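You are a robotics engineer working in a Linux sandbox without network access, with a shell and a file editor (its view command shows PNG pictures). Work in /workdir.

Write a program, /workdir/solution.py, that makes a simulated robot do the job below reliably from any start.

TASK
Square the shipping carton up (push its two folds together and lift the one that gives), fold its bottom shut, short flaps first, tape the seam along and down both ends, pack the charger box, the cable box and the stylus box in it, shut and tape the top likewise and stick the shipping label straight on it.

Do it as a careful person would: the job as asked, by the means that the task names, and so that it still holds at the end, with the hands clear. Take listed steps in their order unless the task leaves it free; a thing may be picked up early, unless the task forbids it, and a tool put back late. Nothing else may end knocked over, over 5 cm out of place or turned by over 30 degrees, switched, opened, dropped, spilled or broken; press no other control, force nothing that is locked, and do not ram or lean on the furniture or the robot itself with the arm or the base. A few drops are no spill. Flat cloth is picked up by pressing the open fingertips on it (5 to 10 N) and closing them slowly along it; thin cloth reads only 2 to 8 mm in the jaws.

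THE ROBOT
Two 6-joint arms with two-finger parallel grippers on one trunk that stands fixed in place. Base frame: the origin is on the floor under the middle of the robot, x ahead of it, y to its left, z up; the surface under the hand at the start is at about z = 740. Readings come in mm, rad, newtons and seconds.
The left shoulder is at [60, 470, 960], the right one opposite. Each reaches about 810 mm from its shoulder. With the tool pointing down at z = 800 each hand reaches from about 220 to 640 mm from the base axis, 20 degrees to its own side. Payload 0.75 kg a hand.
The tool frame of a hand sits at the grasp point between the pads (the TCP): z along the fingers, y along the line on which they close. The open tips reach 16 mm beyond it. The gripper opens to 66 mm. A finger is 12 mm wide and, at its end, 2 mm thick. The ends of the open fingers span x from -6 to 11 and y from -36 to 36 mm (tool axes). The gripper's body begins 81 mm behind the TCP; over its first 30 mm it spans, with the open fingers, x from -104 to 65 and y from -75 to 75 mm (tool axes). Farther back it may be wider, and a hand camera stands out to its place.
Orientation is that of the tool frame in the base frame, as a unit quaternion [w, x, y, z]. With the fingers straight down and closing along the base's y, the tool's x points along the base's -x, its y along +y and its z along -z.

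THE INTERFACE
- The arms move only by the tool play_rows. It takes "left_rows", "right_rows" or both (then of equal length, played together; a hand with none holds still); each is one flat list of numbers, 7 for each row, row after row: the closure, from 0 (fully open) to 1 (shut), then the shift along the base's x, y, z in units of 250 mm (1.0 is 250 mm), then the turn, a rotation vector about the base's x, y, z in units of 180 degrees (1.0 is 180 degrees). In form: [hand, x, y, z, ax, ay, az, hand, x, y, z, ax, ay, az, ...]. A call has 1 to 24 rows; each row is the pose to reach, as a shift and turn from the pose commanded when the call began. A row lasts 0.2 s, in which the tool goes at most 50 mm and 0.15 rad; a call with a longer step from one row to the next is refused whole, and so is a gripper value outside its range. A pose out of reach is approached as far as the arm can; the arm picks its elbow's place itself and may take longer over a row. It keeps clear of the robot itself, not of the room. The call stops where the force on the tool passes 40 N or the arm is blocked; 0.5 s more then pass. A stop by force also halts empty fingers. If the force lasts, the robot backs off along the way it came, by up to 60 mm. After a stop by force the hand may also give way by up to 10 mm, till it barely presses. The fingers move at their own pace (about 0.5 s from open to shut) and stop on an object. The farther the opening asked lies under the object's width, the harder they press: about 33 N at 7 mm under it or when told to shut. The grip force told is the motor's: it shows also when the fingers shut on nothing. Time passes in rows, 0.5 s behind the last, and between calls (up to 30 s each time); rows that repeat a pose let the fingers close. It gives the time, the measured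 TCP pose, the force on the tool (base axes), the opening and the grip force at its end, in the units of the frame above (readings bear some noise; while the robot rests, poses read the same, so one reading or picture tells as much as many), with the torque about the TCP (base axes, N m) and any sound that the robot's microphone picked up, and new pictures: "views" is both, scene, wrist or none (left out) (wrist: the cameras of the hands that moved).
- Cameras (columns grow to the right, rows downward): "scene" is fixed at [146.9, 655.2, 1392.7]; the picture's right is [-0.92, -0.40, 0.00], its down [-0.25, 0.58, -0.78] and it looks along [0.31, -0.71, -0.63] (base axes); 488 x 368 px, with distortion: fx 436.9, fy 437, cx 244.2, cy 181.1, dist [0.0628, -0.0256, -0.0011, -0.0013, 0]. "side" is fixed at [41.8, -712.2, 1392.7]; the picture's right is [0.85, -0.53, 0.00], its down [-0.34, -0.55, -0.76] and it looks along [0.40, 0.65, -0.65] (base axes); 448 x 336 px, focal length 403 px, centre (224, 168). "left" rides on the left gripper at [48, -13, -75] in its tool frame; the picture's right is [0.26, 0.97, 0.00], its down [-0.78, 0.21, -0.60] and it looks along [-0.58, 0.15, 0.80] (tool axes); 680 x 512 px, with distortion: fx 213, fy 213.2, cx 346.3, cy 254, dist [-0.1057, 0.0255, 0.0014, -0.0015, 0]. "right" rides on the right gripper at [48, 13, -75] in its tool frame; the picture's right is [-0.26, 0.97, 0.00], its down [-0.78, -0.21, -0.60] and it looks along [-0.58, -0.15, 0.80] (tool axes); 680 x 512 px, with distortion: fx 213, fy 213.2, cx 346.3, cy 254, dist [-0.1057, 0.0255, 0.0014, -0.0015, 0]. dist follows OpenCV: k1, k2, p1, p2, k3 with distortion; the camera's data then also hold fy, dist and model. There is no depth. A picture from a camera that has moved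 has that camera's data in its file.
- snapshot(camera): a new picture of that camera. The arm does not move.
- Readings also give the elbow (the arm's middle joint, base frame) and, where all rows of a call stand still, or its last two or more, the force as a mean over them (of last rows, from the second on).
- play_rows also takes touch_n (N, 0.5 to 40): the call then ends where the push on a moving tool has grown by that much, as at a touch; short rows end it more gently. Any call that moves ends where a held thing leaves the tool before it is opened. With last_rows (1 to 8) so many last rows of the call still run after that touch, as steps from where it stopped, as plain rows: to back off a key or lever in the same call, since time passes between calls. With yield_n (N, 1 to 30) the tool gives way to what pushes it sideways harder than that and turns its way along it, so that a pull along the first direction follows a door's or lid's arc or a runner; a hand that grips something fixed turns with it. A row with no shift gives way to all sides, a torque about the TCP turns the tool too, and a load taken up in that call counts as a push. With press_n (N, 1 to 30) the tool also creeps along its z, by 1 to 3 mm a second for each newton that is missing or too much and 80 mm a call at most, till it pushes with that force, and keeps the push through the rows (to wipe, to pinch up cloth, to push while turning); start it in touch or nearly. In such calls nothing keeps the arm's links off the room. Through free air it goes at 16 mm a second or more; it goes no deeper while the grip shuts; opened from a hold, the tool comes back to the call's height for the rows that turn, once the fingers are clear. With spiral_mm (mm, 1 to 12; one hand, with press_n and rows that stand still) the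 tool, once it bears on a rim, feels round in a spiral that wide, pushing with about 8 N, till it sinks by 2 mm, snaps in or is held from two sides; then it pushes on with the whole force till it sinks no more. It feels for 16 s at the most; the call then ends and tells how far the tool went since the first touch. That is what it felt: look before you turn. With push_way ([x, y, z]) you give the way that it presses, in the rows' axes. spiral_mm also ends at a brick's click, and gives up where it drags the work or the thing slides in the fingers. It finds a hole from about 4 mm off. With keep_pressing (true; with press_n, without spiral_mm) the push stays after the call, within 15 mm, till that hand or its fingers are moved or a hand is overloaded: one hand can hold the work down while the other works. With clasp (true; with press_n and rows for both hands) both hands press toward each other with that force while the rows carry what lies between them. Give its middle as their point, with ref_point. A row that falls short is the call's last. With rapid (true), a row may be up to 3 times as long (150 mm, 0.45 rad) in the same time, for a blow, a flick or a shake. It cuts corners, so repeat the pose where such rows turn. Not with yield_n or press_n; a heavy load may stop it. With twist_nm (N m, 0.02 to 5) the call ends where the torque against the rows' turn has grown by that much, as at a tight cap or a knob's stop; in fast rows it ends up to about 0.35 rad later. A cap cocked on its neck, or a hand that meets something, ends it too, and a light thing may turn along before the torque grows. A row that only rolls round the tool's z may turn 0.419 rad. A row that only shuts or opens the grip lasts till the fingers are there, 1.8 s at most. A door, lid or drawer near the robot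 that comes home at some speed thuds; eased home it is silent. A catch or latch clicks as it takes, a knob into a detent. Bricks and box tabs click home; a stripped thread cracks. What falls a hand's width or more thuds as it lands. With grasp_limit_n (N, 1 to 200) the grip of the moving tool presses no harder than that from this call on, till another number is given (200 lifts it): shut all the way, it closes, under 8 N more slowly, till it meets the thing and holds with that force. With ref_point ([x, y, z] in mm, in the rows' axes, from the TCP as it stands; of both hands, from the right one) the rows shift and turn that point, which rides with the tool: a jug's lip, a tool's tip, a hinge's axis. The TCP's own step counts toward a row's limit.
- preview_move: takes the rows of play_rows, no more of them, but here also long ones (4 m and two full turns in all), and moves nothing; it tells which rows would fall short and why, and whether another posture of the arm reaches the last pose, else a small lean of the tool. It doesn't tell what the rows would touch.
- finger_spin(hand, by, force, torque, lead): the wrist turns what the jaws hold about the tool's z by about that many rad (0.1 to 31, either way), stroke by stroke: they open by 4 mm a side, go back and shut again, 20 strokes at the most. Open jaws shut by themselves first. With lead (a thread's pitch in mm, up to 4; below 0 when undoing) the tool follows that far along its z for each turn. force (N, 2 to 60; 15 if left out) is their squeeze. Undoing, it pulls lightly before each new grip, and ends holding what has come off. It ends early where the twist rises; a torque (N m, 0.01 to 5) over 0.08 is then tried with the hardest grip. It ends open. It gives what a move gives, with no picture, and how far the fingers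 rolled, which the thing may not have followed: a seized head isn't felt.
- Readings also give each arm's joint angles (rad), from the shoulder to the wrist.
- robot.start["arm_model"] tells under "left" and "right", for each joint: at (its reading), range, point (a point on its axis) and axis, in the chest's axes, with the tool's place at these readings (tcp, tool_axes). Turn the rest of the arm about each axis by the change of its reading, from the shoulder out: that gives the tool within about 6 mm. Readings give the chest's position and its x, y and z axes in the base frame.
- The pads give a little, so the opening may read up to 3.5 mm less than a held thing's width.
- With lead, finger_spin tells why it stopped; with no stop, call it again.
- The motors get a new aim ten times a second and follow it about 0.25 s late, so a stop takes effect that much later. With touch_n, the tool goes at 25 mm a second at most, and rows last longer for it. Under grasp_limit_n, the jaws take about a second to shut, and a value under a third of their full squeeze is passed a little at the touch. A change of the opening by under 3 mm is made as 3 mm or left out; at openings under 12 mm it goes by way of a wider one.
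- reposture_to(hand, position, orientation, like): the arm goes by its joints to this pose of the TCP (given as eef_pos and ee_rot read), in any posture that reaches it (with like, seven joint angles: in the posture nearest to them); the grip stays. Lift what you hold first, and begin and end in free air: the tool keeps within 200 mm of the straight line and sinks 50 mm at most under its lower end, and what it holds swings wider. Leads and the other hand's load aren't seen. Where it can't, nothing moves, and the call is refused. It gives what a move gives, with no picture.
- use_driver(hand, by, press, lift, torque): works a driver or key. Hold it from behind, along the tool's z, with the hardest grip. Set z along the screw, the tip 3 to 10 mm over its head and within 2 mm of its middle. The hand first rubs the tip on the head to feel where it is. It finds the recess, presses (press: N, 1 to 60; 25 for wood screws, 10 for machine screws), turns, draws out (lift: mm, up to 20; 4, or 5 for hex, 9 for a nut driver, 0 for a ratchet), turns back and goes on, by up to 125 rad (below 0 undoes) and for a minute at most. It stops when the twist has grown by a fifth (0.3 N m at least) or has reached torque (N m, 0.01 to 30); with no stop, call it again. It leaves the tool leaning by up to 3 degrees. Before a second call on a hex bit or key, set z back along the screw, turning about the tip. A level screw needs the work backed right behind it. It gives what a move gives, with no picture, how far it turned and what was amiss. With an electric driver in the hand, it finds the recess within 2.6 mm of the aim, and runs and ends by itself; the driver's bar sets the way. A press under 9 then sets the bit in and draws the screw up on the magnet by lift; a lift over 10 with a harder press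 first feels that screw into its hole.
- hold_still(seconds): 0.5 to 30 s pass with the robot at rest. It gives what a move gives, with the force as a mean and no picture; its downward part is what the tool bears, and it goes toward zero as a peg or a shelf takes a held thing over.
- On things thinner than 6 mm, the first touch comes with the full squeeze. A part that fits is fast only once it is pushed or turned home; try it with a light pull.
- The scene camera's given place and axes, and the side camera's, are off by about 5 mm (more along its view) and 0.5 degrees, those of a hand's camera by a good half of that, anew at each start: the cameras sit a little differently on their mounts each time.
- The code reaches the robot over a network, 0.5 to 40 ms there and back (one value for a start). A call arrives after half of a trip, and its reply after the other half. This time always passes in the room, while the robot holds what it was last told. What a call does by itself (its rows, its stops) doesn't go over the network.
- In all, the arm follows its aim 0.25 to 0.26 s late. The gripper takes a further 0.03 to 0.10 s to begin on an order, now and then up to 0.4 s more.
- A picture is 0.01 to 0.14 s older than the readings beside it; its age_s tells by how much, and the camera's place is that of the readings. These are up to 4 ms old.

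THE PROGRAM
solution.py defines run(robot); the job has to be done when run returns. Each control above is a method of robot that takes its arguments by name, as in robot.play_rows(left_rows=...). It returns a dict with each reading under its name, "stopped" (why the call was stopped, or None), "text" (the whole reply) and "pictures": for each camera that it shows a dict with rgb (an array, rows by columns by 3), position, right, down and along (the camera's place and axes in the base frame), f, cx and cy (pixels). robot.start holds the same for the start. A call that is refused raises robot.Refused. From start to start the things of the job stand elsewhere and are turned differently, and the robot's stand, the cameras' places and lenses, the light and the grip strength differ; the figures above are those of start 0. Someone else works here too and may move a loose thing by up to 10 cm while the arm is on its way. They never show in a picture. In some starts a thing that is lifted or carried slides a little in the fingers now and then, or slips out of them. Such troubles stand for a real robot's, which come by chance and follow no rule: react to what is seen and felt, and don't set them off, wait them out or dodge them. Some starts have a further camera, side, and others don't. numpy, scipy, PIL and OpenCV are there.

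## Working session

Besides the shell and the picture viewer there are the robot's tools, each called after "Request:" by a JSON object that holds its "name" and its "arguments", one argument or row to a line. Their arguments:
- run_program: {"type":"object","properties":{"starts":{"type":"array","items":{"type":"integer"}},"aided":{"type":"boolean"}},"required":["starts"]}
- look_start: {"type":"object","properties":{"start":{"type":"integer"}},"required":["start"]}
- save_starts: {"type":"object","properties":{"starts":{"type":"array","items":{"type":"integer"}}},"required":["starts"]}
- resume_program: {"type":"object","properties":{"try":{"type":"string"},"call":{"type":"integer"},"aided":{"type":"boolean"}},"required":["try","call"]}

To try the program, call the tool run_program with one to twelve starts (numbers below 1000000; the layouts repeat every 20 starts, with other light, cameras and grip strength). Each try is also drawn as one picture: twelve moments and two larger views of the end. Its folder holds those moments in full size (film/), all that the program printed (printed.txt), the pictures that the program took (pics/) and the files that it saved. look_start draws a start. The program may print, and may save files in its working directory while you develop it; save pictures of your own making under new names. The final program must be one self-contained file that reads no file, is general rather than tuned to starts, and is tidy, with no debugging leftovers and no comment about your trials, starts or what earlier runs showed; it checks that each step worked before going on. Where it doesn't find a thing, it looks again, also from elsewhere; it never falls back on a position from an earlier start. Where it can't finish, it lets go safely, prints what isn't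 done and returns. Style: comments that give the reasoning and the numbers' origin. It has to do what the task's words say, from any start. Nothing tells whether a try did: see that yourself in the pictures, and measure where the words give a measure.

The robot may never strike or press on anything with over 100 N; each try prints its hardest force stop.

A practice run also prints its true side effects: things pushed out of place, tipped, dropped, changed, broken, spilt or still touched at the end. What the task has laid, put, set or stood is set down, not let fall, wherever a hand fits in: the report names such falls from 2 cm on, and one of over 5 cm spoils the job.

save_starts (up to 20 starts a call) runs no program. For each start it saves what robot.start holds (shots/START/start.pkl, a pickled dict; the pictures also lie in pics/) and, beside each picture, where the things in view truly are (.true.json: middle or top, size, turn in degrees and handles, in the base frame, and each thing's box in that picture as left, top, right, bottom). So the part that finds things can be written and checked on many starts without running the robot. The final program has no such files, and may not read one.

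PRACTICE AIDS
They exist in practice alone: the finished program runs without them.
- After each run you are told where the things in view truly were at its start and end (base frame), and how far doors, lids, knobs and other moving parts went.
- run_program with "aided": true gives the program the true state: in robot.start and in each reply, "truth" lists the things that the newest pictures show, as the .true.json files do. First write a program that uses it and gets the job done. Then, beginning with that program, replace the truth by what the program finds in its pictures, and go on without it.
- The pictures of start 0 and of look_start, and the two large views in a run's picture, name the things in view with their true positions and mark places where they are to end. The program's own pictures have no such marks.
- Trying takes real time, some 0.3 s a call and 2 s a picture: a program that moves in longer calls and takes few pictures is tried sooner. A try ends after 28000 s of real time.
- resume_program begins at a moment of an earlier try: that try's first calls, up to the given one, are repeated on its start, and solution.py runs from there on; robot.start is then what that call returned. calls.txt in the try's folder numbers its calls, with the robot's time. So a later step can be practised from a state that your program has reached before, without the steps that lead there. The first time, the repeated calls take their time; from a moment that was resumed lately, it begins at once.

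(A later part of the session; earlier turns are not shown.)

```bash
cd /workdir; python3 -c "
import json,glob,pickle
import numpy as np
for s in range(20):
    d=pickle.load(open(f'shots/{s}/start.pkl','rb'))
    t=json.load(open(f'shots/{s}/pics/000_scene.true.json'))['things']
    print(s, list(d['pictures']), d['left_eef_pos'], d['right_eef_pos'], d['chest position'], d['pictures']['scene']['position'], d['pictures']['scene']['rgb'].shape,d['pictures']['left']['rgb'].shape)
    for x in t:
        if 'moves' not in x: print('    ',x['name'],x.get('centre',x.get('top')),x['size'],x['yaw'])
        elif 'wall' in x['name']: print('    ',x['name'],x['centre'],x['pivot'],x['now'])
"; python3 -c "
import cv2,scipy,numpy,PIL;print(cv2.__version__,scipy.__version__,numpy.__version__)
import importlib
for m in ['matplotlib','mujoco','torch','sklearn','skimage','numba']:
    try: importlib.import_module(m); print(m,'ok')
    except Exception as e: print(m,'no')
"
```

```text
0 ['scene', 'right', 'left', 'side'] [267.4, 113.1, 1079.5] [320.7, -150.5, 1024.3] [0.1, -0.2, 960.0] [ 146.9  655.2 1392.7] (368, 488, 3) (512, 680, 3)
     shipping carton [375.0, -110.0, 742.0] [220.0, 101.0, 4.0] -92.0
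     charger box [419.0, 226.0, 758.0] [80.0, 52.0, 36.0] 76.0
     shipping carton inside [331.0, -108.0, 818.0] [208.0, 138.0] -92.0
     cable box [403.0, 78.0, 752.0] [96.0, 45.0, 24.0] -49.0
     stylus box [281.0, 178.0, 751.0] [160.0, 32.0, 22.0] -80.0
     shipping label [585.0, 111.0, 815.0] [76.0, 114.0, 0.0] -67.0
     shipping carton left wall [377.0, -75.0, 748.0] [374.0, -150.0, 749.0] 2.0
     shipping carton back wall [369.0, -260.0, 751.0] [365.0, -370.0, 749.0] 178.0
     shipping carton right wall [368.0, -295.0, 744.0] [371.0, -220.0, 743.0] 2.0
1 ['scene', 'right', 'left', 'side'] [290.2, 11.8, 1035.2] [338.0, -319.5, 1014.2] [0.1, -0.1, 959.9] [  -2.7 -860.  1359.1] (368, 488, 3) (512, 680, 3)
     shipping carton [321.0, -224.0, 742.0] [220.0, 101.0, 4.0] -91.0
     charger box [348.0, -23.0, 758.0] [80.0, 52.0, 36.0] -114.0
     shipping carton inside [276.0, -223.0, 818.0] [208.0, 138.0] -91.0
     cable box [455.0, 173.0, 752.0] [96.0, 45.0, 24.0] 0.0
     stylus box [251.0, 68.0, 751.0] [160.0, 32.0, 22.0] -93.0
     shipping label [526.0, 45.0, 815.0] [76.0, 114.0, 0.0] -124.0
     shipping carton back wall [317.0, -374.0, 751.0] [315.0, -484.0, 749.0] 178.0
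     shipping carton right wall [317.0, -410.0, 744.0] [318.0, -334.0, 743.0] 2.0
     shipping carton left wall [322.0, -189.0, 748.0] [320.0, -264.0, 749.0] 2.0
2 ['scene', 'right', 'left', 'side'] [350.7, 47.4, 1010.1] [327.1, -261.0, 1048.1] [0.1, -0.1, 960.1] [ 212.3 -825.3 1395.1] (368, 488, 3) (512, 680, 3)
     shipping carton [378.0, -210.0, 742.0] [220.0, 101.0, 4.0] -86.0
     charger box [513.0, -29.0, 758.0] [80.0, 52.0, 36.0] -168.0
     shipping carton inside [333.0, -214.0, 818.0] [208.0, 138.0] -86.0
     cable box [337.0, 87.0, 752.0] [96.0, 45.0, 24.0] 107.0
     stylus box [270.0, 75.0, 751.0] [160.0, 32.0, 22.0] -88.0
     shipping label [485.0, 95.0, 815.0] [76.0, 114.0, 0.0] -90.0
     label feeder [511.0, 95.0, 777.0] [120.0, 118.0, 75.0] -90.0
     shipping carton left wall [375.0, -175.0, 748.0] [381.0, -250.0, 749.0] 2.0
     shipping carton back wall [389.0, -360.0, 751.0] [397.0, -470.0, 749.0] 178.0
     shipping carton right wall [391.0, -395.0, 744.0] [386.0, -320.0, 743.0] 2.0
3 ['scene', 'right', 'left', 'side'] [270.3, 105.1, 1066.9] [314.9, -162.3, 1040.0] [-0.1, -0.0, 960.1] [  207.3 -1079.   1615.1] (368, 488, 3) (512, 680, 3)
     charger box [494.0, -3.0, 758.0] [80.0, 52.0, 36.0] -95.0
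     shipping carton inside [410.0, -166.0, 818.0] [208.0, 138.0] -109.0
     cable box [555.0, 233.0, 752.0] [96.0, 45.0, 24.0] 54.0
     stylus box [392.0, 132.0, 751.0] [160.0, 32.0, 22.0] -102.0
     shipping label [624.0, 64.0, 815.0] [76.0, 114.0, 0.0] -88.0
     shipping carton left wall [463.0, -147.0, 748.0] [439.0, -218.0, 749.0] 2.0
     shipping carton back wall [404.0, -322.0, 751.0] [370.0, -427.0, 749.0] 178.0
     shipping carton right wall [393.0, -356.0, 744.0] [417.0, -285.0, 743.0] 2.0
4 ['scene', 'right', 'left', 'side'] [340.6, 97.4, 1048.1] [409.3, -285.2, 1047.4] [-0.0, -0.1, 959.9] [ 218.1 -830.3 1379. ] (368, 488, 3) (512, 680, 3)
     shipping carton [375.0, -175.0, 742.0] [220.0, 101.0, 4.0] -90.0
     charger box [357.0, 4.0, 758.0] [80.0, 52.0, 36.0] -106.0
     shipping carton inside [330.0, -175.0, 818.0] [208.0, 138.0] -90.0
     cable box [392.0, 135.0, 752.0] [96.0, 45.0, 24.0] 107.0
     stylus box [252.0, 113.0, 751.0] [160.0, 32.0, 22.0] -85.0
     shipping label [485.0, 95.0, 815.0] [76.0, 114.0, 0.0] -90.0
     shipping carton back wall [375.0, -325.0, 751.0] [375.0, -435.0, 749.0] 178.0
     shipping carton right wall [375.0, -360.0, 744.0] [375.0, -285.0, 743.0] 2.0
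     label feeder [511.0, 95.0, 777.0] [120.0, 118.0, 75.0] -90.0
     shipping carton left wall [375.0, -140.0, 748.0] [375.0, -215.0, 749.0] 2.0
5 ['scene', 'right', 'left', 'side'] [348.1, 61.9, 986.7] [335.2, -250.4, 1071.9] [0.0, 0.0, 960.1] [   7.1  291.2 1577. ] (368, 488, 3) (512, 680, 3)
     shipping carton [434.0, -181.0, 742.0] [220.0, 101.0, 4.0] -67.0
     charger box [431.0, 33.0, 758.0] [80.0, 52.0, 36.0] 176.0
     shipping carton inside [393.0, -198.0, 818.0] [208.0, 138.0] -67.0
     cable box [444.0, 169.0, 752.0] [96.0, 45.0, 24.0] 11.0
     stylus box [314.0, 58.0, 751.0] [160.0, 32.0, 22.0] -107.0
     shipping label [597.0, 64.0, 815.0] [76.0, 114.0, 0.0] -62.0
     shipping carton left wall [420.0, -148.0, 748.0] [449.0, -217.0, 749.0] 2.0
     label feeder [620.0, 77.0, 777.0] [120.0, 118.0, 75.0] -62.0
     shipping carton back wall [492.0, -319.0, 751.0] [535.0, -420.0, 749.0] 178.0
     red tape gun [422.0, -557.0, 769.0] [307.0, 125.0, 58.0] 7.0
6 ['scene', 'right', 'left', 'side'] [290.4, 5.3, 1060.8] [391.5, -324.0, 1006.3] [-0.1, 0.0, 959.9] [ -252.4 -1047.6  2111.5] (368, 488, 3) (512, 680, 3)
     charger box [461.0, -119.0, 758.0] [80.0, 52.0, 36.0] -162.0
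     shipping carton inside [430.0, -275.0, 818.0] [208.0, 138.0] -90.0
     cable box [495.0, 139.0, 752.0] [96.0, 45.0, 24.0] 20.0
     stylus box [425.0, 32.0, 751.0] [160.0, 32.0, 22.0] 161.0
     shipping label [585.0, -5.0, 815.0] [76.0, 114.0, 0.0] -90.0
     shipping carton left wall [475.0, -240.0, 748.0] [475.0, -315.0, 749.0] 2.0
     shipping carton back wall [475.0, -425.0, 751.0] [475.0, -535.0, 749.0] 178.0
     label feeder [611.0, -5.0, 777.0] [120.0, 118.0, 75.0] -90.0
     red tape gun [499.0, -686.0, 769.0] [307.0, 125.0, 58.0] 10.0
7 ['scene', 'right', 'left', 'side'] [289.1, -16.8, 998.0] [444.9, -402.3, 1008.0] [-0.0, 0.1, 959.9] [ 233.5 -698.8 1586.1] (368, 488, 3) (512, 680, 3)
     shipping carton [408.0, -272.0, 742.0] [220.0, 101.0, 4.0] -75.0
     charger box [394.0, -89.0, 758.0] [80.0, 52.0, 36.0] -90.0
     shipping carton inside [364.0, -283.0, 818.0] [208.0, 138.0] -75.0
     cable box [328.0, 116.0, 752.0] [96.0, 45.0, 24.0] 4.0
     stylus box [291.0, 17.0, 751.0] [160.0, 32.0, 22.0] -175.0
     shipping label [488.0, -12.0, 815.0] [76.0, 114.0, 0.0] -98.0
     shipping carton back wall [446.0, -416.0, 751.0] [475.0, -523.0, 749.0] 178.0
     shipping carton left wall [398.0, -238.0, 748.0] [418.0, -310.0, 749.0] 2.0
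     label feeder [514.0, -15.0, 777.0] [120.0, 118.0, 75.0] -98.0
     red tape gun [422.0, -658.0, 769.0] [307.0, 125.0, 58.0] -8.0
8 ['scene', 'right', 'left', 'side'] [284.1, 60.3, 1078.8] [429.3, -248.3, 995.7] [0.1, 0.1, 960.1] [ 721.5  146.  1622.1] (368, 488, 3) (512, 680, 3)
     shipping carton [317.0, -161.0, 742.0] [220.0, 101.0, 4.0] -65.0
     charger box [313.0, 25.0, 758.0] [80.0, 52.0, 36.0] -87.0
     shipping carton inside [277.0, -180.0, 818.0] [208.0, 138.0] -65.0
     cable box [230.0, 209.0, 752.0] [96.0, 45.0, 24.0] -72.0
     stylus box [270.0, 110.0, 751.0] [160.0, 32.0, 22.0] 10.0
     shipping label [470.0, 54.0, 815.0] [76.0, 114.0, 0.0] -70.0
     shipping carton back wall [380.0, -297.0, 751.0] [426.0, -397.0, 749.0] 178.0
     leaflet [633.0, -243.0, 873.0] [420.0, 193.0, 265.0] -88.0
     shipping carton left wall [303.0, -129.0, 748.0] [334.0, -198.0, 749.0] 2.0
     label feeder [494.0, 63.0, 777.0] [120.0, 118.0, 75.0] -70.0
9 ['scene', 'right', 'left', 'side'] [289.5, 2.9, 948.1] [422.5, -406.3, 1021.1] [0.0, -0.1, 960.0] [ 109.1 -881.6 1390.4] (368, 488, 3) (512, 680, 3)
     shipping carton [344.0, -239.0, 742.0] [220.0, 101.0, 4.0] -96.0
     charger box [281.0, -62.0, 758.0] [80.0, 52.0, 36.0] -86.0
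     shipping carton inside [299.0, -235.0, 818.0] [208.0, 138.0] -96.0
     cable box [536.0, -108.0, 752.0] [96.0, 45.0, 24.0] -172.0
     stylus box [287.0, 109.0, 751.0] [160.0, 32.0, 22.0] 143.0
     shipping label [423.0, 35.0, 815.0] [76.0, 114.0, 0.0] -84.0
     label feeder [449.0, 38.0, 777.0] [120.0, 118.0, 75.0] -84.0
     leaflet [635.0, -385.0, 873.0] [420.0, 193.0, 265.0] -94.0
     shipping carton back wall [329.0, -388.0, 751.0] [318.0, -498.0, 749.0] 178.0
     shipping carton right wall [326.0, -423.0, 744.0] [333.0, -348.0, 743.0] 2.0
     shipping carton left wall [347.0, -204.0, 748.0] [340.0, -279.0, 749.0] 2.0
10 ['scene', 'right', 'left', 'side'] [277.0, 87.2, 1073.8] [375.0, -242.8, 987.8] [-0.1, 0.1, 960.0] [ 205.1  480.8 1442. ] (368, 488, 3) (512, 680, 3)
     shipping carton [421.0, -165.0, 742.0] [220.0, 101.0, 4.0] -53.0
     charger box [355.0, 132.0, 758.0] [80.0, 52.0, 36.0] 119.0
     shipping carton inside [385.0, -191.0, 818.0] [208.0, 138.0] -53.0
     cable box [607.0, -70.0, 752.0] [96.0, 45.0, 24.0] -26.0
     stylus box [340.0, 28.0, 751.0] [160.0, 32.0, 22.0] -165.0
     shipping label [562.0, 55.0, 815.0] [76.0, 114.0, 0.0] -85.0
     shipping carton left wall [400.0, -136.0, 748.0] [445.0, -197.0, 749.0] 2.0
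     shipping carton back wall [510.0, -285.0, 751.0] [576.0, -373.0, 749.0] 178.0
     label feeder [587.0, 57.0, 777.0] [120.0, 118.0, 75.0] -85.0
     leaflet [782.0, -228.0, 873.0] [420.0, 193.0, 265.0] -91.0
11 ['scene', 'right', 'left', 'side'] [288.5, 26.2, 1043.9] [404.3, -369.6, 1020.3] [0.1, -0.1, 959.9] [ 712.8  209.  1617.9] (368, 488, 3) (512, 680, 3)
     shipping carton [300.0, -242.0, 742.0] [220.0, 101.0, 4.0] -78.0
     charger box [264.0, -54.0, 758.0] [80.0, 52.0, 36.0] 162.0
     shipping carton inside [256.0, -251.0, 818.0] [208.0, 138.0] -78.0
     cable box [262.0, 247.0, 752.0] [96.0, 45.0, 24.0] 175.0
     stylus box [412.0, -20.0, 751.0] [160.0, 32.0, 22.0] -176.0
     shipping label [335.0, 88.0, 815.0] [76.0, 114.0, 0.0] -89.0
     shipping carton back wall [330.0, -388.0, 751.0] [352.0, -496.0, 749.0] 178.0
     label feeder [361.0, 89.0, 777.0] [120.0, 118.0, 75.0] -89.0
     leaflet [622.0, -259.0, 873.0] [420.0, 193.0, 265.0] -92.0
     shipping carton left wall [292.0, -207.0, 748.0] [308.0, -281.0, 749.0] 2.0
     red tape gun [486.0, -602.0, 769.0] [307.0, 125.0, 58.0] 17.0
12 ['scene', 'right', 'left', 'side'] [354.5, 9.2, 998.6] [337.9, -305.9, 1069.9] [0.0, -0.2, 960.0] [ 130.1 -843.6 1395.1] (368, 488, 3) (512, 680, 3)
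     shipping carton [455.0, -258.0, 742.0] [220.0, 101.0, 4.0] -100.0
     charger box [434.0, -39.0, 758.0] [80.0, 52.0, 36.0] -106.0
     shipping carton inside [411.0, -250.0, 818.0] [208.0, 138.0] -100.0
     cable box [408.0, 142.0, 752.0] [96.0, 45.0, 24.0] 101.0
     stylus box [320.0, 25.0, 751.0] [160.0, 32.0, 22.0] -88.0
     shipping label [535.0, 45.0, 815.0] [76.0, 114.0, 0.0] -90.0
     label feeder [561.0, 45.0, 777.0] [120.0, 118.0, 75.0] -90.0
     shipping carton back wall [428.0, -406.0, 751.0] [408.0, -514.0, 749.0] 178.0
     shipping carton left wall [461.0, -224.0, 748.0] [447.0, -298.0, 749.0] 2.0
     shipping carton right wall [421.0, -441.0, 744.0] [435.0, -367.0, 743.0] 2.0
13 ['scene', 'right', 'left', 'side'] [280.2, 74.7, 1075.8] [303.4, -182.9, 1075.6] [0.2, -0.1, 960.0] [ 124.3 -784.3 1381.9] (368, 488, 3) (512, 680, 3)
     shipping carton [425.0, -175.0, 742.0] [220.0, 101.0, 4.0] -90.0
     charger box [427.0, 10.0, 758.0] [80.0, 52.0, 36.0] 13.0
     shipping carton inside [380.0, -175.0, 818.0] [208.0, 138.0] -90.0
     cable box [434.0, 150.0, 752.0] [96.0, 45.0, 24.0] 140.0
     stylus box [329.0, 128.0, 751.0] [160.0, 32.0, 22.0] 106.0
     shipping label [535.0, 95.0, 815.0] [76.0, 114.0, 0.0] -90.0
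     shipping carton left wall [425.0, -140.0, 748.0] [425.0, -215.0, 749.0] 2.0
     shipping carton back wall [425.0, -325.0, 751.0] [425.0, -435.0, 749.0] 178.0
     shipping carton right wall [425.0, -360.0, 744.0] [425.0, -285.0, 743.0] 2.0
14 ['scene', 'right', 'left', 'side'] [372.0, 191.1, 994.9] [342.6, -89.8, 999.2] [0.1, -0.1, 960.1] [ 760.2  724.3 1773.7] (368, 488, 3) (512, 680, 3)
     shipping carton [424.0, -91.0, 742.0] [220.0, 101.0, 4.0] -92.0
     charger box [356.0, 84.0, 758.0] [80.0, 52.0, 36.0] 37.0
     shipping carton inside [380.0, -89.0, 818.0] [208.0, 138.0] -92.0
     cable box [357.0, 255.0, 752.0] [96.0, 45.0, 24.0] 98.0
     stylus box [258.0, 123.0, 751.0] [160.0, 32.0, 22.0] -97.0
     shipping label [526.0, 179.0, 815.0] [76.0, 114.0, 0.0] -107.0
     shipping carton left wall [426.0, -56.0, 748.0] [423.0, -131.0, 749.0] 2.0
     label feeder [551.0, 172.0, 777.0] [120.0, 118.0, 75.0] -107.0
     shipping carton back wall [419.0, -241.0, 751.0] [415.0, -351.0, 749.0] 178.0
     leaflet [704.0, -155.0, 873.0] [420.0, 193.0, 265.0] -108.0
15 ['scene', 'right', 'left', 'side'] [353.8, 7.9, 970.3] [386.0, -339.7, 1019.8] [-0.0, -0.1, 960.1] [-138.   370.5 1435.7] (368, 488, 3) (512, 680, 3)
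     shipping carton [395.0, -259.0, 742.0] [220.0, 101.0, 4.0] -108.0
     charger box [386.0, -58.0, 758.0] [80.0, 52.0, 36.0] -7.0
     shipping carton inside [353.0, -245.0, 818.0] [208.0, 138.0] -108.0
     cable box [320.0, 160.0, 752.0] [96.0, 45.0, 24.0] -34.0
     stylus box [220.0, 25.0, 751.0] [160.0, 32.0, 22.0] -88.0
     shipping label [435.0, 45.0, 815.0] [76.0, 114.0, 0.0] -90.0
     label feeder [461.0, 45.0, 777.0] [120.0, 118.0, 75.0] -90.0
     shipping carton back wall [349.0, -401.0, 751.0] [314.0, -505.0, 749.0] 178.0
     shipping carton right wall [338.0, -435.0, 744.0] [361.0, -363.0, 743.0] 2.0
     shipping carton left wall [406.0, -225.0, 748.0] [383.0, -296.0, 749.0] 2.0
16 ['scene', 'right', 'left', 'side'] [353.5, 17.7, 977.2] [314.7, -329.2, 1008.1] [0.1, -0.1, 959.8] [ 284.9 -683.7 1613.3] (368, 488, 3) (512, 680, 3)
     shipping carton [495.0, -277.0, 742.0] [220.0, 101.0, 4.0] -98.0
     charger box [495.0, -84.0, 758.0] [80.0, 52.0, 36.0] -64.0
     shipping carton inside [451.0, -271.0, 818.0] [208.0, 138.0] -98.0
     cable box [423.0, 98.0, 752.0] [96.0, 45.0, 24.0] -126.0
     stylus box [371.0, -53.0, 751.0] [160.0, 32.0, 22.0] 102.0
     shipping label [574.0, 62.0, 815.0] [76.0, 114.0, 0.0] -90.0
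     shipping carton back wall [473.0, -426.0, 751.0] [457.0, -535.0, 749.0] 178.0
     label feeder [600.0, 62.0, 777.0] [120.0, 118.0, 75.0] -90.0
     shipping carton left wall [500.0, -243.0, 748.0] [489.0, -317.0, 749.0] 2.0
     shipping carton right wall [468.0, -461.0, 744.0] [479.0, -386.0, 743.0] 2.0
17 ['scene', 'right', 'left', 'side'] [353.4, 19.7, 985.7] [376.5, -286.8, 1013.3] [0.0, -0.0, 960.0] [ 198.1 -834.4 1457.1] (368, 488, 3) (512, 680, 3)
     shipping carton [475.0, -275.0, 742.0] [220.0, 101.0, 4.0] -90.0
     charger box [454.0, -111.0, 758.0] [80.0, 52.0, 36.0] -21.0
     shipping carton inside [430.0, -275.0, 818.0] [208.0, 138.0] -90.0
     cable box [446.0, 138.0, 752.0] [96.0, 45.0, 24.0] -80.0
     stylus box [415.0, 30.0, 751.0] [160.0, 32.0, 22.0] 174.0
     shipping label [585.0, -5.0, 815.0] [76.0, 114.0, 0.0] -90.0
     shipping carton left wall [475.0, -240.0, 748.0] [475.0, -315.0, 749.0] 2.0
     shipping carton back wall [475.0, -425.0, 751.0] [475.0, -535.0, 749.0] 178.0
     shipping carton right wall [475.0, -460.0, 744.0] [475.0, -385.0, 743.0] 2.0
     label feeder [611.0, -5.0, 777.0] [120.0, 118.0, 75.0] -90.0
18 ['scene', 'right', 'left', 'side'] [273.1, 97.6, 1067.8] [447.5, -333.3, 974.0] [-0.1, -0.1, 960.0] [ 651.3  417.9 1527.6] (368, 488, 3) (512, 680, 3)
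     shipping carton [475.0, -175.0, 742.0] [220.0, 101.0, 4.0] -90.0
     charger box [477.0, -3.0, 758.0] [80.0, 52.0, 36.0] -59.0
     shipping carton inside [430.0, -175.0, 818.0] [208.0, 138.0] -90.0
     cable box [455.0, 112.0, 752.0] [96.0, 45.0, 24.0] 122.0
     stylus box [370.0, 75.0, 751.0] [160.0, 32.0, 22.0] -88.0
     shipping label [585.0, 95.0, 815.0] [76.0, 114.0, 0.0] -90.0
     shipping carton back wall [475.0, -325.0, 751.0] [475.0, -435.0, 749.0] 178.0
     shipping carton left wall [475.0, -140.0, 748.0] [475.0, -215.0, 749.0] 2.0
     red tape gun [499.0, -586.0, 769.0] [307.0, 125.0, 58.0] 10.0
     leaflet [824.0, -250.0, 873.0] [420.0, 193.0, 265.0] -90.0
19 ['scene', 'right', 'left', 'side'] [390.7, 149.1, 950.7] [317.0, -158.0, 1044.1] [0.1, -0.1, 960.0] [ 195.8 -772.6 1368.8] (368, 488, 3) (512, 680, 3)
     shipping carton [401.0, -132.0, 742.0] [220.0, 101.0, 4.0] -90.0
     charger box [370.0, 62.0, 758.0] [80.0, 52.0, 36.0] -165.0
     shipping carton inside [357.0, -132.0, 818.0] [208.0, 138.0] -90.0
     cable box [375.0, 262.0, 752.0] [96.0, 45.0, 24.0] -33.0
     stylus box [257.0, 96.0, 751.0] [160.0, 32.0, 22.0] -95.0
     shipping label [523.0, 117.0, 815.0] [76.0, 114.0, 0.0] -60.0
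     label feeder [545.0, 130.0, 777.0] [120.0, 118.0, 75.0] -60.0
     shipping carton left wall [401.0, -97.0, 748.0] [401.0, -172.0, 749.0] 2.0
     shipping carton back wall [402.0, -282.0, 751.0] [402.0, -392.0, 749.0] 178.0
     shipping carton right wall [402.0, -317.0, 744.0] [402.0, -242.0, 743.0] 2.0
4.12.0 1.16.1 2.3.5
matplotlib no
mujoco ok
torch no
sklearn no
skimage no
numba no
```

```bash
cd /workdir; mkdir -p v; cat > mont.py <<'E'
import sys,cv2,numpy as np
def mont(files,out,cols=2,scale=1.0,crop=None,label=True):
    ims=[]
    for f in files:
        im=cv2.imread(f) if isinstance(f,str) else f
        if crop: im=im[crop[1]:crop[3],crop[0]:crop[2]]
        im=cv2.resize(im,None,fx=scale,fy=scale,interpolation=cv2.INTER_CUBIC if scale>1 else cv2.INTER_AREA)
        if label and isinstance(f,str): cv2.putText(im,f[-26:],(3,12),0,0.4,(0,255,255),1)
        ims.append(im)
    h=max(i.shape[0] for i in ims); w=max(i.shape[1] for i in ims)
    rows=(len(ims)+cols-1)//cols
    M=np.zeros((rows*h,cols*w,3),np.uint8)
    for k,i in enumerate(ims): M[k//cols*h:k//cols*h+i.shape[0],k%cols*w:k%cols*w+i.shape[1]]=i
    cv2.imwrite(out,M)
if __name__=='__main__':
    mont(sys.argv[4:],sys.argv[1],int(sys.argv[2]),float(sys.argv[3]))
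E
python3 mont.py v/a.png 4 1 shots/{0,1,2,3,4,5,6,7,8,9,10,11}/pics/000_scene.png
```

```text
(no output)
```

View /workdir/v/a.png

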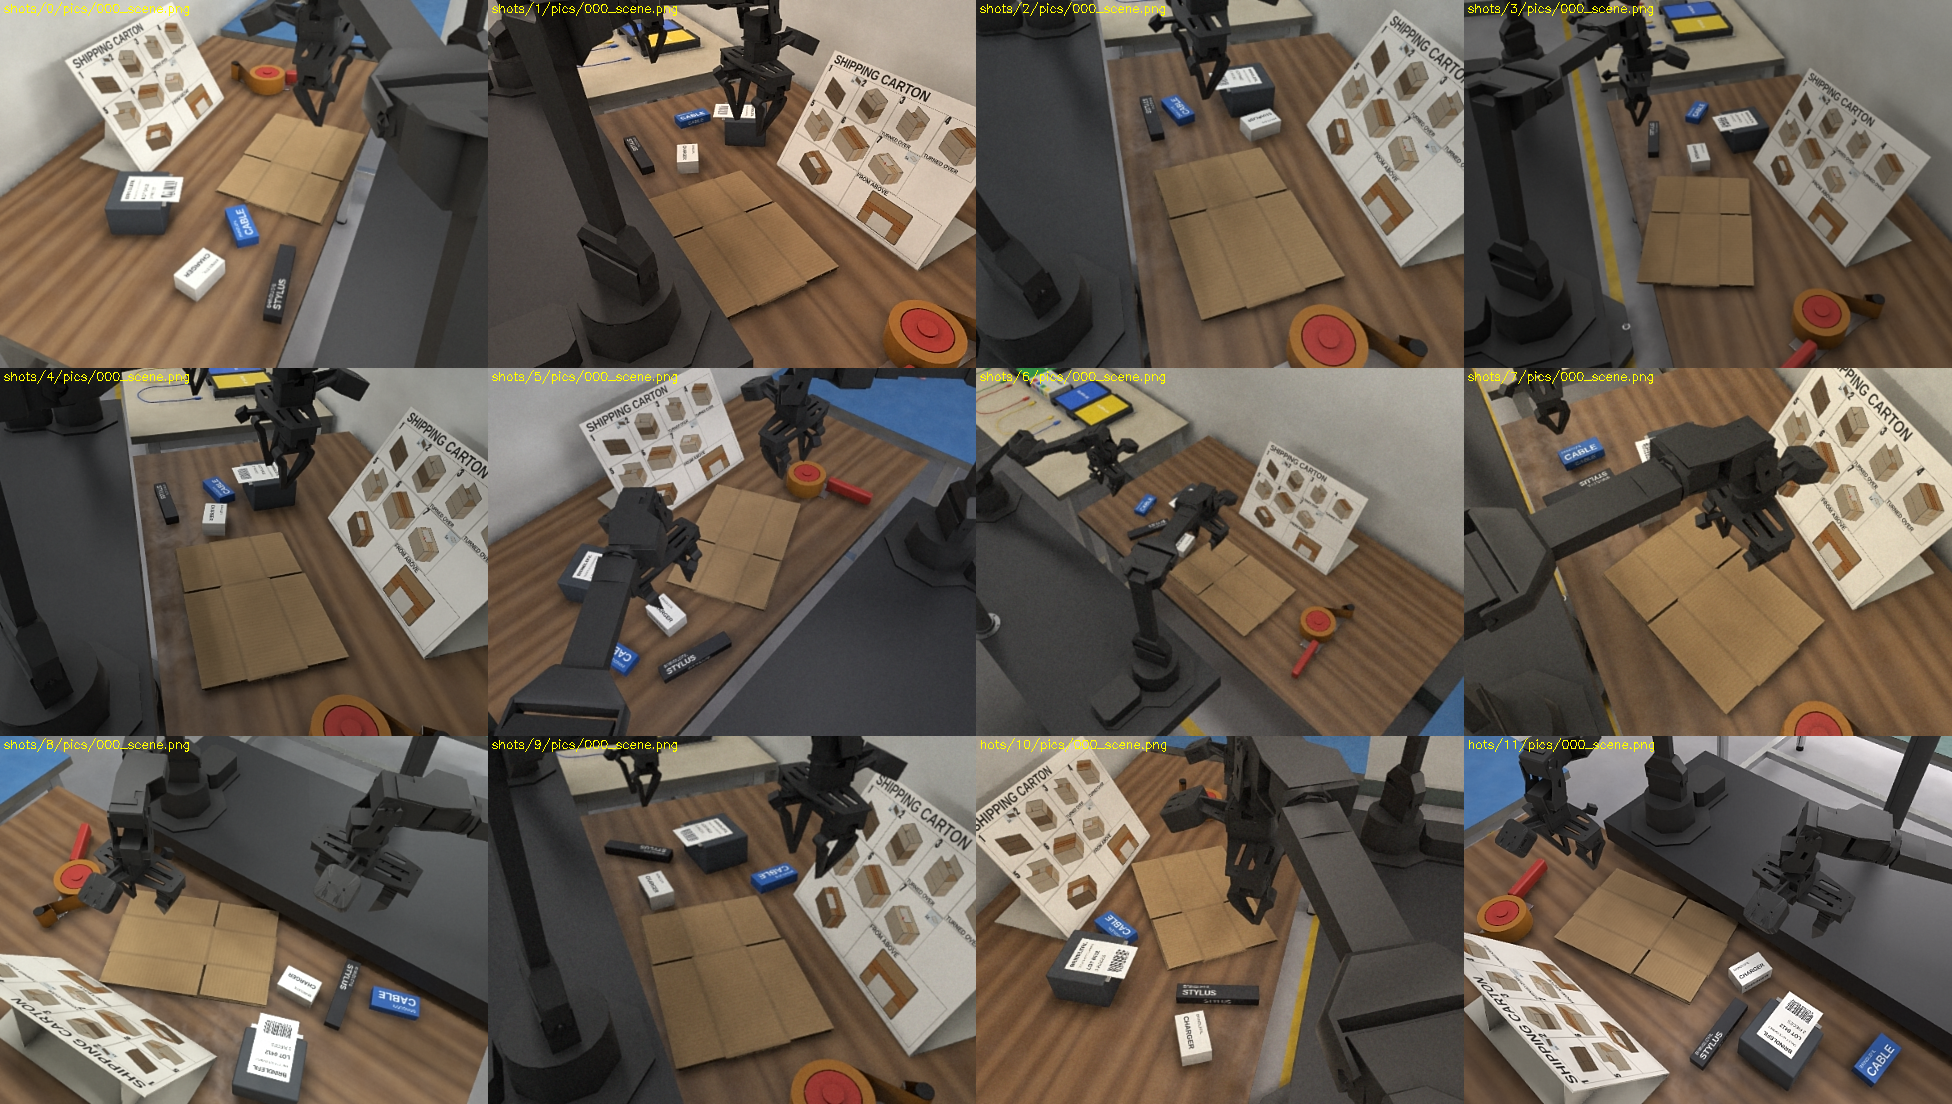

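```bash
cd /workdir; cat > solution.py <<'E'
import numpy as np, cv2, json
from scipy.spatial.transform import Rotation as Rot
def q2R(q): return Rot.from_quat([q[1],q[2],q[3],q[0]]).as_matrix()
def R2q(R):
    x,y,z,w=Rot.from_matrix(R).as_quat(); return [w,x,y,z]
DOWN=np.diag([-1.,1,-1])
def Rz(a): return Rot.from_euler('z',a,degrees=True).as_matrix()
def Ry(a): return Rot.from_euler('y',a,degrees=True).as_matrix()
def Rx(a): return Rot.from_euler('x',a,degrees=True).as_matrix()
def run(robot):
    s=robot.start
    print([k for k in s]); print(dir(robot))
    print(json.dumps(s['truth'])[:200])
    cmd={h:(np.array(s[h+'_eef_pos']),q2R(s[h+'_ee_rot'])) for h in('left','right')}
    def go(h,p,R,g=0,views=None,**k):
        p0,R0=cmd[h]; p=np.array(p,float)
        rv=Rot.from_matrix(R@R0.T).as_rotvec()
        n=int(max(np.linalg.norm(p-p0)/40,np.linalg.norm(rv)/0.13))+1
        rows=[]
        for i in range(1,n+1): rows+=[g,*((p-p0)*i/n/250),*(rv*i/n/np.pi)]
        rows+=rows[-7:]*2
        if views:k['views']=views
        r=robot.play_rows(**{h+'_rows':[float(x) for x in rows]},**k)
        cmd[h]=(p,R)
        print('CMD',h,p,np.round(R2q(R),3)); print(r['text'])
        return r
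    r=go('right',[480,-230,930],Ry(-10)@DOWN,views='wrist')
    r=go('right',[500,-230,960],Ry(-30)@DOWN,views='wrist')
    r=go('right',[400,-560,950],DOWN,views='both')
    print([t for t in r['truth'] if 'carton' not in t['name']] if isinstance(r['truth'],list) else r['truth'])
    r=go('right',[480,-560,860],Ry(20)@DOWN,views='wrist')
    r=go('right',[400,-560,860],Ry(20)@DOWN,views='wrist')
    r=go('left',[500,100,880],DOWN,views='wrist')
    r=go('left',[500,60,830],Ry(-30)@DOWN,views='wrist')
    print(robot.preview_move(left_rows=[0,2,0,0,0,0,0]))
E
```

```text
(no output)
```

Request:
{"name": "run_program", "arguments": {
  "starts": [18],
  "aided": true
}}

```text
start 18: the program ran to its end; ended at 14 s after 8 calls; force stops 0; side effects: none; picture: runs/002_start18/film.png
truly, at the start (base frame, mm): shipping carton middle [475.0, -175.0, 742.0], turned -90.0 degrees; charger box middle [477.0, -3.0, 758.0], turned -59.0 degrees; shipping carton inside top [430.0, -175.0, 818.0], turned -90.0 degrees; cable box middle [455.0, 112.0, 752.0], turned 122.0 degrees; stylus box middle [370.0, 75.0, 751.0], turned -88.0 degrees; shipping label middle [585.0, 95.0, 815.0], turned -90.0 degrees; shipping carton back wall middle [475.0, -325.0, 751.0], turned to 178.0 degrees (shut 90.0, open 0.0); shipping carton back bottom flap middle [386.0, -325.0, 751.0], turned to 0.0 degrees (shut 90.0, open 0.0); shipping carton back top flap middle [564.0, -325.0, 751.0], turned to 0.0 degrees (shut 90.0, open 0.0); shipping carton front bottom flap middle [386.0, -175.0, 742.0], turned to 0.0 degrees (shut 90.0, open 0.0); shipping carton left wall middle [475.0, -140.0, 748.0], turned to 2.0 degrees (shut 90.0, open 0.0); shipping carton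 left bottom flap middle [390.0, -140.0, 748.0], turned to 0.0 degrees (shut 90.0, open 0.0); shipping carton front top flap middle [564.0, -175.0, 742.0], turned to 0.0 degrees (shut 90.0, open 0.0); shipping carton left top flap middle [560.0, -140.0, 748.0], turned to 0.0 degrees (shut 90.0, open 0.0); red tape gun middle [499.0, -586.0, 769.0], turned 10.0 degrees; leaflet middle [824.0, -250.0, 873.0], turned -90.0 degrees
truly, at the end (base frame, mm): shipping carton middle [475.0, -175.0, 742.0], turned -90.0 degrees; charger box middle [477.0, -3.0, 758.0], turned -59.0 degrees; shipping carton inside top [430.0, -175.0, 818.0], turned -90.0 degrees; cable box middle [455.0, 112.0, 752.0], turned 122.0 degrees; stylus box middle [370.0, 75.0, 751.0], turned -88.0 degrees; shipping label middle [585.0, 95.0, 815.0], turned -90.0 degrees; label feeder middle [611.0, 95.0, 777.0], turned -90.0 degrees; red tape gun middle [499.0, -586.0, 769.0], turned 10.0 degrees; shipping carton left wall middle [475.0, -140.0, 748.0], turned to 2.0 degrees (shut 90.0, open 0.0); shipping carton right bottom flap middle [390.0, -360.0, 744.0], turned to -0.0 degrees (shut 90.0, open 0.0); shipping carton left top flap middle [560.0, -140.0, 748.0], turned to 0.0 degrees (shut 90.0, open 0.0); shipping carton left bottom flap middle [390.0, -140.0, 748.0], turned to 0.0 degrees (shut 90.0, open 0.0); shipping carton back bottom flap middle [386.0, -325.0, 751.0], turned to 0.0 degrees (shut 90.0, open 0.0); shipping carton front top flap middle [564.0, -175.0, 742.0], turned to 0.0 degrees (shut 90.0, open 0.0); shipping carton back wall middle [475.0, -325.0, 751.0], turned to 178.0 degrees (shut 90.0, open 0.0); shipping carton front bottom flap middle [386.0, -175.0, 742.0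], turned to 0.0 degrees (shut 90.0, open 0.0)
truly, parts that move: shipping carton back wall turns from 90 (shut) to 0 (open) degrees: 178 at the start, 178 to 178 on the way, 178 at the end; shipping carton back bottom flap turns from 90 (shut) to 0 (open) degrees: 0 at the start, 0 to 0 on the way, 0 at the end; shipping carton back top flap turns from 90 (shut) to 0 (open) degrees: 0 at the start, 0 to 0 on the way, 0 at the end; shipping carton front bottom flap turns from 90 (shut) to 0 (open) degrees: 0 at the start, 0 to 0 on the way, 0 at the end; shipping carton left wall turns from 90 (shut) to 0 (open) degrees: 2 at the start, 2 to 2 on the way, 2 at the end; shipping carton left bottom flap turns from 90 (shut) to 0 (open) degrees: 0 at the start, 0 to 0 on the way, 0 at the end; shipping carton front top flap turns from 90 (shut) to 0 (open) degrees: 0 at the start, 0 to 0 on the way, 0 at the end; shipping carton left top flap turns from 90 (shut) to 0 (open) degrees: 0 at the start, 0 to 0 on the way, 0 at the end
455.0, 112.0, 752.0], 'size': [96.0, 45.0, 24.0], 'yaw': 122.0, 'tilt': 0, 'foot_top_z': [740.0, 764.0]}, {'name': 'stylus box', 'centre': [370.0, 75.0, 751.0], 'size': [160.0, 32.0, 22.0], 'yaw': -88.0, 'tilt': 0, 'foot_top_z': [740.0, 762.0]}, {'name': 'shipping label', 'centre': [585.0, 95.0, 815.0], 'size': [76.0, 114.0, 0.0], 'yaw': -90.0, 'tilt': 0, 'foot_top_z': [814.0, 816.0]}, {'name': 'label feeder', 'centre': [611.0, 95.0, 777.0], 'size': [120.0, 118.0, 75.0], 'yaw': -90.0, 'tilt': 0, 'foot_top_z': [740.0, 815.0]}, {'name': 'red tape gun', 'centre': [499.0, -586.0, 769.0], 'size': [307.0, 125.0, 58.0], 'yaw': 10.0, 'tilt': 0, 'foot_top_z': [740.0, 798.0], 'handles': [[410.0, -619.0, 769.0]]}, {'name': 'shipping carton left wall', 'centre':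 [475.0, -140.0, 748.0], 'moves': 'turns', 'axis': [-1.0, 0.0, 0.0], 'pivot': [475.0, -215.0, 749.0], 'now': 2.0, 'shut_open': [90.0, 0.0]}, {'name': 'shipping carton right bottom flap', 'centre': [390.0, -360.0, 744.0], 'handles': [[360.0, -336.0, 744.0]], 'moves': 'turns', 'axis': [0.0, 1.0, -0.03], 'pivot': [428.0, -360.0, 744.0], 'now': -0.0, 'shut_open': [90.0, 0.0]}, {'name': 'shipping carton left top flap', 'centre': [560.0, -140.0, 748.0], 'handles': [[590.0, -140.0, 748.0]], 'moves': 'turns', 'axis': [0.0, 1.0, -0.03], 'pivot': [522.0, -140.0, 748.0], 'now': 0.0, 'shut_open': [90.0, 0.0]}, {'name': 'shipping carton left bottom flap', 'centre': [390.0, -140.0, 748.0], 'handles': [[360.0, -164.0, 749.0]], 'moves': 'turns', 'axis': [0.0, -1.0, 0.03], 'pivot': [428.0, -140.0, 748.0], 'now': 0.0, 'shut_open': [90.0, 0.0]}, {'name': 'shipping carton back bottom flap', 'centre': [386.0, -325.0, 751.0], 'handles': [[356.0, -361.0, 751.0]], 'moves': 'turns', 'axis': [0.0, -1.0, 0.0], 'pivot': [424.0, -325.0, 751.0], 'now': 0.0, 'shut_open': [90.0, 0.0]}, {'name': 'shipping carton front top flap', 'centre': [564.0, -175.0, 742.0], 'handles': [[594.0, -175.0, 742.0]], 'moves': 'turns', 'axis': [0.0, -1.0, 0.0], 'pivot': [526.0, -175.0, 742.0], 'now': 0.0, 'shut_open': [90.0, 0.0]}, {'name': 'shipping carton back wall', 'centre': [475.0, -325.0, 751.0], 'moves': 'turns', 'axis': [-1.0, 0.0, 0.0], 'pivot': [475.0, -435.0, 749.0], 'now': 178.0, 'shut_open': [90.0, 0.0]}, {'name': 'shipping carton front bottom flap', 'centre': [386.0, -175.0, 742.0], 'handles': [[356.0, -139.0, 742.0]], 'moves': 'turns', 'axis': [0.0, 1.0, 0.0], 'pivot': [424.0, -175.0, 742.0], 'now': 0.0, 'shut_open': [90.0, 0.0]}], 'pictures': {}}
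```

```bash
cd /workdir; ls -R runs/002_start18 | head -60; cut -c1-900 runs/002_start18/printed.txt | head -120; cat runs/002_start18/calls.txt
```

```text
runs/002_start18:
calls.txt
film
film.png
pics
printed.txt
solution.py

runs/002_start18/film:
00_0s.png
01_0s.png
02_6s.png
03_6s.png
04_6s.png
05_6s.png
06_12s.png
07_12s.png
08_12s.png
09_12s.png
10_14s.png
11_14s.png

runs/002_start18/pics:
000_left.json
000_left.png
000_right.json
000_right.png
000_scene.json
000_scene.png
000_side.json
000_side.png
001_right.json
001_right.png
002_right.json
002_right.png
003_right.json
003_right.png
003_scene.json
003_scene.png
004_right.json
004_right.png
005_right.json
005_right.png
006_left.json
006_left.png
008_left.json
008_left.png
['stopped', 'text', 't', 'left_eef_pos', 'left_ee_rot', 'left_force', 'left_torque', 'left_opening', 'left_finger_force', 'left_joint angles', 'left_elbow', 'right_eef_pos', 'right_ee_rot', 'right_force', 'right_torque', 'right_opening', 'right_finger_force', 'right_joint angles', 'right_elbow', 'chest position', 'chest axes', 'truth', 'pictures', 'arm_model']
['Refused', '__class__', '__copy__', '__deepcopy__', '__delattr__', '__dict__', '__dir__', '__doc__', '__eq__', '__firstlineno__', '__format__', '__ge__', '__getattr__', '__getattribute__', '__getstate__', '__gt__', '__hash__', '__init__', '__init_subclass__', '__le__', '__lt__', '__module__', '__ne__', '__new__', '__reduce__', '__reduce_ex__', '__repr__', '__setattr__', '__sizeof__', '__static_attributes__', '__str__', '__subclasshook__', '__weakref__', '_answer', '_n', 'start']
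[{"name": "shipping carton", "centre": [475.0, -175.0, 742.0], "size": [220.0, 101.0, 4.0], "yaw": -90.0, "tilt": 0, "foot_top_z": [740.0, 743.0]}, {"name": "charger box", "centre": [477.0, -3.0, 758.
CMD right [ 480. -230.  930.] [0.087 0.    0.996 0.   ]
t: 1.6
left_eef_pos: [273.3, 97.4, 1067.8]
left_ee_rot: [-0.003, 0.001, 1.0, 0.005]
left_force: [1.1, -2.8, 2.3]
left_mean force: [1.39, -2.32, 2.26]
left_torque: [0.29, 0.09, 0.04]
left_opening: 65.9
left_finger_force: 0.0
left_joint angles: [1.051, 0.255, 0.0, 1.208, 0.0, 1.689, 1.049]
left_elbow: [126.0, 354.1, 1235.1]
right_eef_pos: [476.5, -231.9, 932.4]
right_ee_rot: [0.087, 0.0, 0.996, -0.003]
right_force: [-12.1, -8.1, -1.2]
right_mean force: [-12.32, -7.51, -1.51]
right_torque: [-0.07, 0.33, -0.05]
right_opening: 65.9
right_finger_force: 0.0
right_joint angles: [0.56, 0.37, 0.0, 1.501, -0.106, 1.127, 0.599]
right_elbow: [199.0, -383.1, 1217.9]
right joints allow a turn about the tool's z of: [2.443, -3.665]
chest position: [-0.1, -0.1, 960.0]
chest axes: [[1.0, 0.0, 0.0], [0.0, 1.0, 0.0], [0.0, 0.0, 1.0]]
CMD right [ 500. -230.  960.] [0.259 0.    0.966 0.   ]
t: 3.1
left_eef_pos: [273.3, 97.4, 1067.7]
left_ee_rot: [-0.003, 0.001, 1.0, 0.005]
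left_force: [1.3, -1.6, 1.1]
left_mean force: [0.62, -1.86, 2.12]
left_torque: [0.24, 0.06, 0.01]
left_opening: 65.9
left_finger_force: 0.2
left_joint angles: [1.051, 0.255, 0.0, 1.208, 0.0, 1.689, 1.049]
left_elbow: [126.0, 354.1, 1235.1]
right_eef_pos: [500.6, -230.5, 947.3]
right_ee_rot: [0.248, -0.002, 0.969, -0.007]
right_force: [15.3, 9.3, -0.1]
right_mean force: [13.96, 8.81, -0.09]
right_torque: [-0.1, 0.24, -0.12]
right_opening: 65.9
right_finger_force: 0.0
right_joint angles: [0.613, 0.286, 0.0, 1.656, -0.4, 0.827, 0.826]
right_elbow: [176.0, -389.0, 1230.9]
right joints allow a turn about the tool's z of: [2.094, -3.84]
chest position: [-0.1, -0.1, 960.0]
chest axes: [[1.0, 0.0, 0.0], [0.0, 1.0, 0.0], [0.0, 0.0, 1.0]]
CMD right [ 400. -560.  950.] [0. 0. 1. 0.]
t: 5.8
left_eef_pos: [273.3, 97.4, 1067.6]
left_ee_rot: [-0.003, 0.001, 1.0, 0.005]
left_force: [1.4, -1.3, 2.4]
left_mean force: [0.94, -1.33, 1.64]
left_torque: [0.24, 0.08, 0.03]
left_opening: 65.9
left_finger_force: 0.1
left_joint angles: [1.051, 0.255, 0.0, 1.21, 0.0, 1.689, 1.049]
left_elbow: [126.0, 354.1, 1235.1]
right_eef_pos: [398.0, -556.2, 952.5]
right_ee_rot: [0.004, 0.001, 1.0, 0.005]
right_force: [-11.9, 4.7, -2.6]
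right_mean force: [-11.07, 3.3, -3.56]
right_torque: [-0.04, -0.25, -0.06]
right_opening: 65.9
right_finger_force: 0.1
right_joint angles: [-0.257, 0.026, 0.0, 1.906, 0.014, 1.204, -0.262]
right_elbow: [125.0, -487.0, 1257.9]
right joints allow a turn about the tool's z of: [3.316, -2.793]
chest position: [-0.1, -0.1, 960.0]
chest axes: [[1.0, 0.0, 0.0], [0.0, 1.0, 0.0], [0.0, 0.0, 1.0]]
[{'name': 'charger box', 'centre': [477.0, -3.0, 758.0], 'size': [80.0, 52.0, 36.0], 'yaw': -59.0, 'tilt': 0, 'foot_top_z': [740.0, 776.0]}, {'name': 'cable box', 'centre': [455.0, 112.0, 752.0], 'size': [96.0, 45.0, 24.0], 'yaw': 122.0, 'tilt': 0, 'foot_top_z': [740.0, 764.0]}, {'name': 'stylus box', 'centre': [370.0, 75.0, 751.0], 'size': [160.0, 32.0, 22.0], 'yaw': -88.0, 'tilt': 0, 'foot_top_z': [740.0, 762.0]}, {'name': 'shipping label', 'centre': [585.0, 95.0, 815.0], 'size': [76.0, 114.0, 0.0], 'yaw': -90.0, 'tilt': 0, 'foot_top_z': [814.0, 816.0]}, {'name': 'red tape gun', 'centre': [499.0, -586.0, 769.0], 'size': [307.0, 125.0, 58.0], 'yaw': 10.0, 'tilt': 0, 'foot_top_z': [740.0, 798.0], 'handles': [[410.0, -619.0, 769.0]]}, {'name': 'label feeder', 'centre': [611.0, 95.0, 777.0], 'size': [120.0, 118.0, 75.0], 'yaw': -90.0, 'tilt': 0, 'foot_top_z': [740.0, 815.0]}]
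CMD right [ 480. -560.  860.] [-0.174  0.     0.985  0.   ]
t: 7.5
left_eef_pos: [273.3, 97.4, 1067.5]
left_ee_rot: [-0.003, 0.001, 1.0, 0.005]
left_force: [0.1, -1.1, 1.3]
left_mean force: [0.4, -1.34, 1.15]
left_torque: [0.18, 0.02, 0.01]
left_opening: 65.9
left_finger_force: 0.0
left_joint angles: [1.051, 0.255, 0.0, 1.21, 0.0, 1.689, 1.049]
left_elbow: [126.0, 354.1, 1235.1]
right_eef_pos: [477.4, -558.5, 863.3]
right_ee_rot: [-0.169, 0.002, 0.986, 0.007]
right_force: [-17.6, 2.6, -0.2]
right_mean force: [-15.5, 2.33, -0.6]
right_torque: [0.08, -0.3, 0.0]
right_opening: 65.9
right_finger_force: 0.1
right_joint angles: [-0.187, 0.6, 0.0, 1.391, -0.047, 1.489, -0.171]
right_elbow: [275.1, -511.0, 1174.1]
right joints allow a turn about the tool's z of: [3.142, -2.793]
chest position: [-0.1, -0.1, 960.0]
chest axes: [[1.0, 0.0, 0.0], [0.0, 1.0, 0.0], [0.0, 0.0, 1.0]]
CMD right [ 400. -560.  860.] [-0.174  0.     0.985  0.   ]
t: 9.1
left_eef_pos: [273.3, 97.4, 1067.4]
left_ee_rot: [-0.003, 0.001, 1.0, 0.005]
left_force: [2.8, -5.1, 3.0]
left_mean force: [2.64, -5.28, 3.57]
left_torque: [0.15, 0.0, 0.01]
left_opening: 65.9
left_finger_force: 0.0
left_joint angles: [1.051, 0.255, 0.0, 1.21, 0.0, 1.688, 1.049]
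left_elbow: [126.0, 354.1, 1235.1]
right_eef_pos: [398.1, -557.4, 855.2]
right_ee_rot: [-0.182, 0.002, 0.983, 0.009]
right_force: [15.3, -3.4, -3.8]
right_mean force: [14.28, -2.54, -3.66]
right_torque: [0.11, 0.27, -0.1]
right_opening: 65.9
right_finger_force: 0.1
right_joint angles: [-0.218, 0.405, 0.0, 1.772, -0.061, 1.328, -0.188]
right_elbow: [229.2, -506.8, 1212.1]
right joints allow a turn about the tool's z of: [3.142, -2.793]
chest position: [-0.1, -0.1, 960.0]
chest axes: [[1.0, 0.0, 0.0], [0.0, 1.0, 0.0], [0.0, 0.0, 1.0]]
CMD left [500. 100. 880.] [0. 0. 1. 0.]
1 1.6 s play_rows
2 3.1 s play_rows
3 5.8 s play_rows
4 7.5 s play_rows
5 9.1 s play_rows
6 11.6 s play_rows
7 13.5 s play_rows
8 13.5 s preview_move
```

```bash
cd /workdir; cut -c1-700 runs/002_start18/printed.txt | tail -32; P=runs/002_start18/pics; python3 mont.py v/a.png 2 1.4 $P/002_right.png $P/003_right.png $P/004_right.png $P/005_right.png
```

```text
right_torque: [0.11, 0.19, -0.08]
right_opening: 65.9
right_finger_force: 0.1
right_joint angles: [-0.218, 0.403, 0.0, 1.773, -0.061, 1.328, -0.188]
right_elbow: [228.1, -506.9, 1212.9]
left joints allow a turn about the tool's z of: [3.665, -2.269]
chest position: [-0.1, -0.1, 960.0]
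chest axes: [[1.0, 0.0, 0.0], [0.0, 1.0, 0.0], [0.0, 0.0, 1.0]]
CMD left [500.  60. 830.] [0.259 0.    0.966 0.   ]
t: 13.5
left_eef_pos: [496.0, 67.2, 811.3]
left_ee_rot: [0.249, 0.005, 0.969, 0.009]
left_force: [12.5, -14.8, -3.7]
left_mean force: [12.86, -14.69, -4.26]
left_torque: [0.21, 0.2, 0.13]
left_opening: 65.9
left_finger_force: 0.0
left_joint angles: [0.874, 0.826, 0.0, 1.208, -0.525, 0.855, 1.162]
left_elbow: [227.0, 269.9, 1120.2]
right_eef_pos: [397.4, -557.2, 855.5]
right_ee_rot: [-0.181, 0.003, 0.983, 0.009]
right_force: [12.1, -1.9, -3.5]
right_mean force: [11.52, -2.08, -4.0]
right_torque: [0.08, 0.18, -0.1]
right_opening: 65.9
right_finger_force: 0.1
right_joint angles: [-0.22, 0.401, 0.0, 1.773, -0.061, 1.328, -0.188]
right_elbow: [228.1, -506.9, 1212.9]
left joints allow a turn about the tool's z of: [4.189, -1.745]
chest position: [-0.1, -0.1, 960.0]
chest axes: [[1.0, 0.0, 0.0], [0.0, 1.0, 0.0], [0.0, 0.0, 1.0]]
{'stopped': None, 'text': 'left hand would fall short: row 1 (row 1: joint 2 at its end (1 is at the shoulder); short by 392.0 mm and 0.0 rad; no clear posture reaches the last pose from here)', 'left hand would fall short': 'row 1 (row 1: joint 2 at its end (1 is at the shoulder); short by 392.0 mm and 0.0 rad; no clear posture reaches the last pose from here)', 'truth': [{'name': 'shipping carton', 'centre': [475.0, -175.0, 742.0], 'size': [220.0, 101.0, 4.0], 'yaw': -90.0, 'tilt': 0, 'foot_top_z': [740.0, 743.0]}, {'name': 'charger box', 'centre': [477.0, -3.0, 758.0], 'size': [80.0, 52.0, 36.0], 'yaw': -59.0, 'tilt': 0, 'foot_top_z': [740.0, 776.0]}, {'name': 'shipping carton inside', 't
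```

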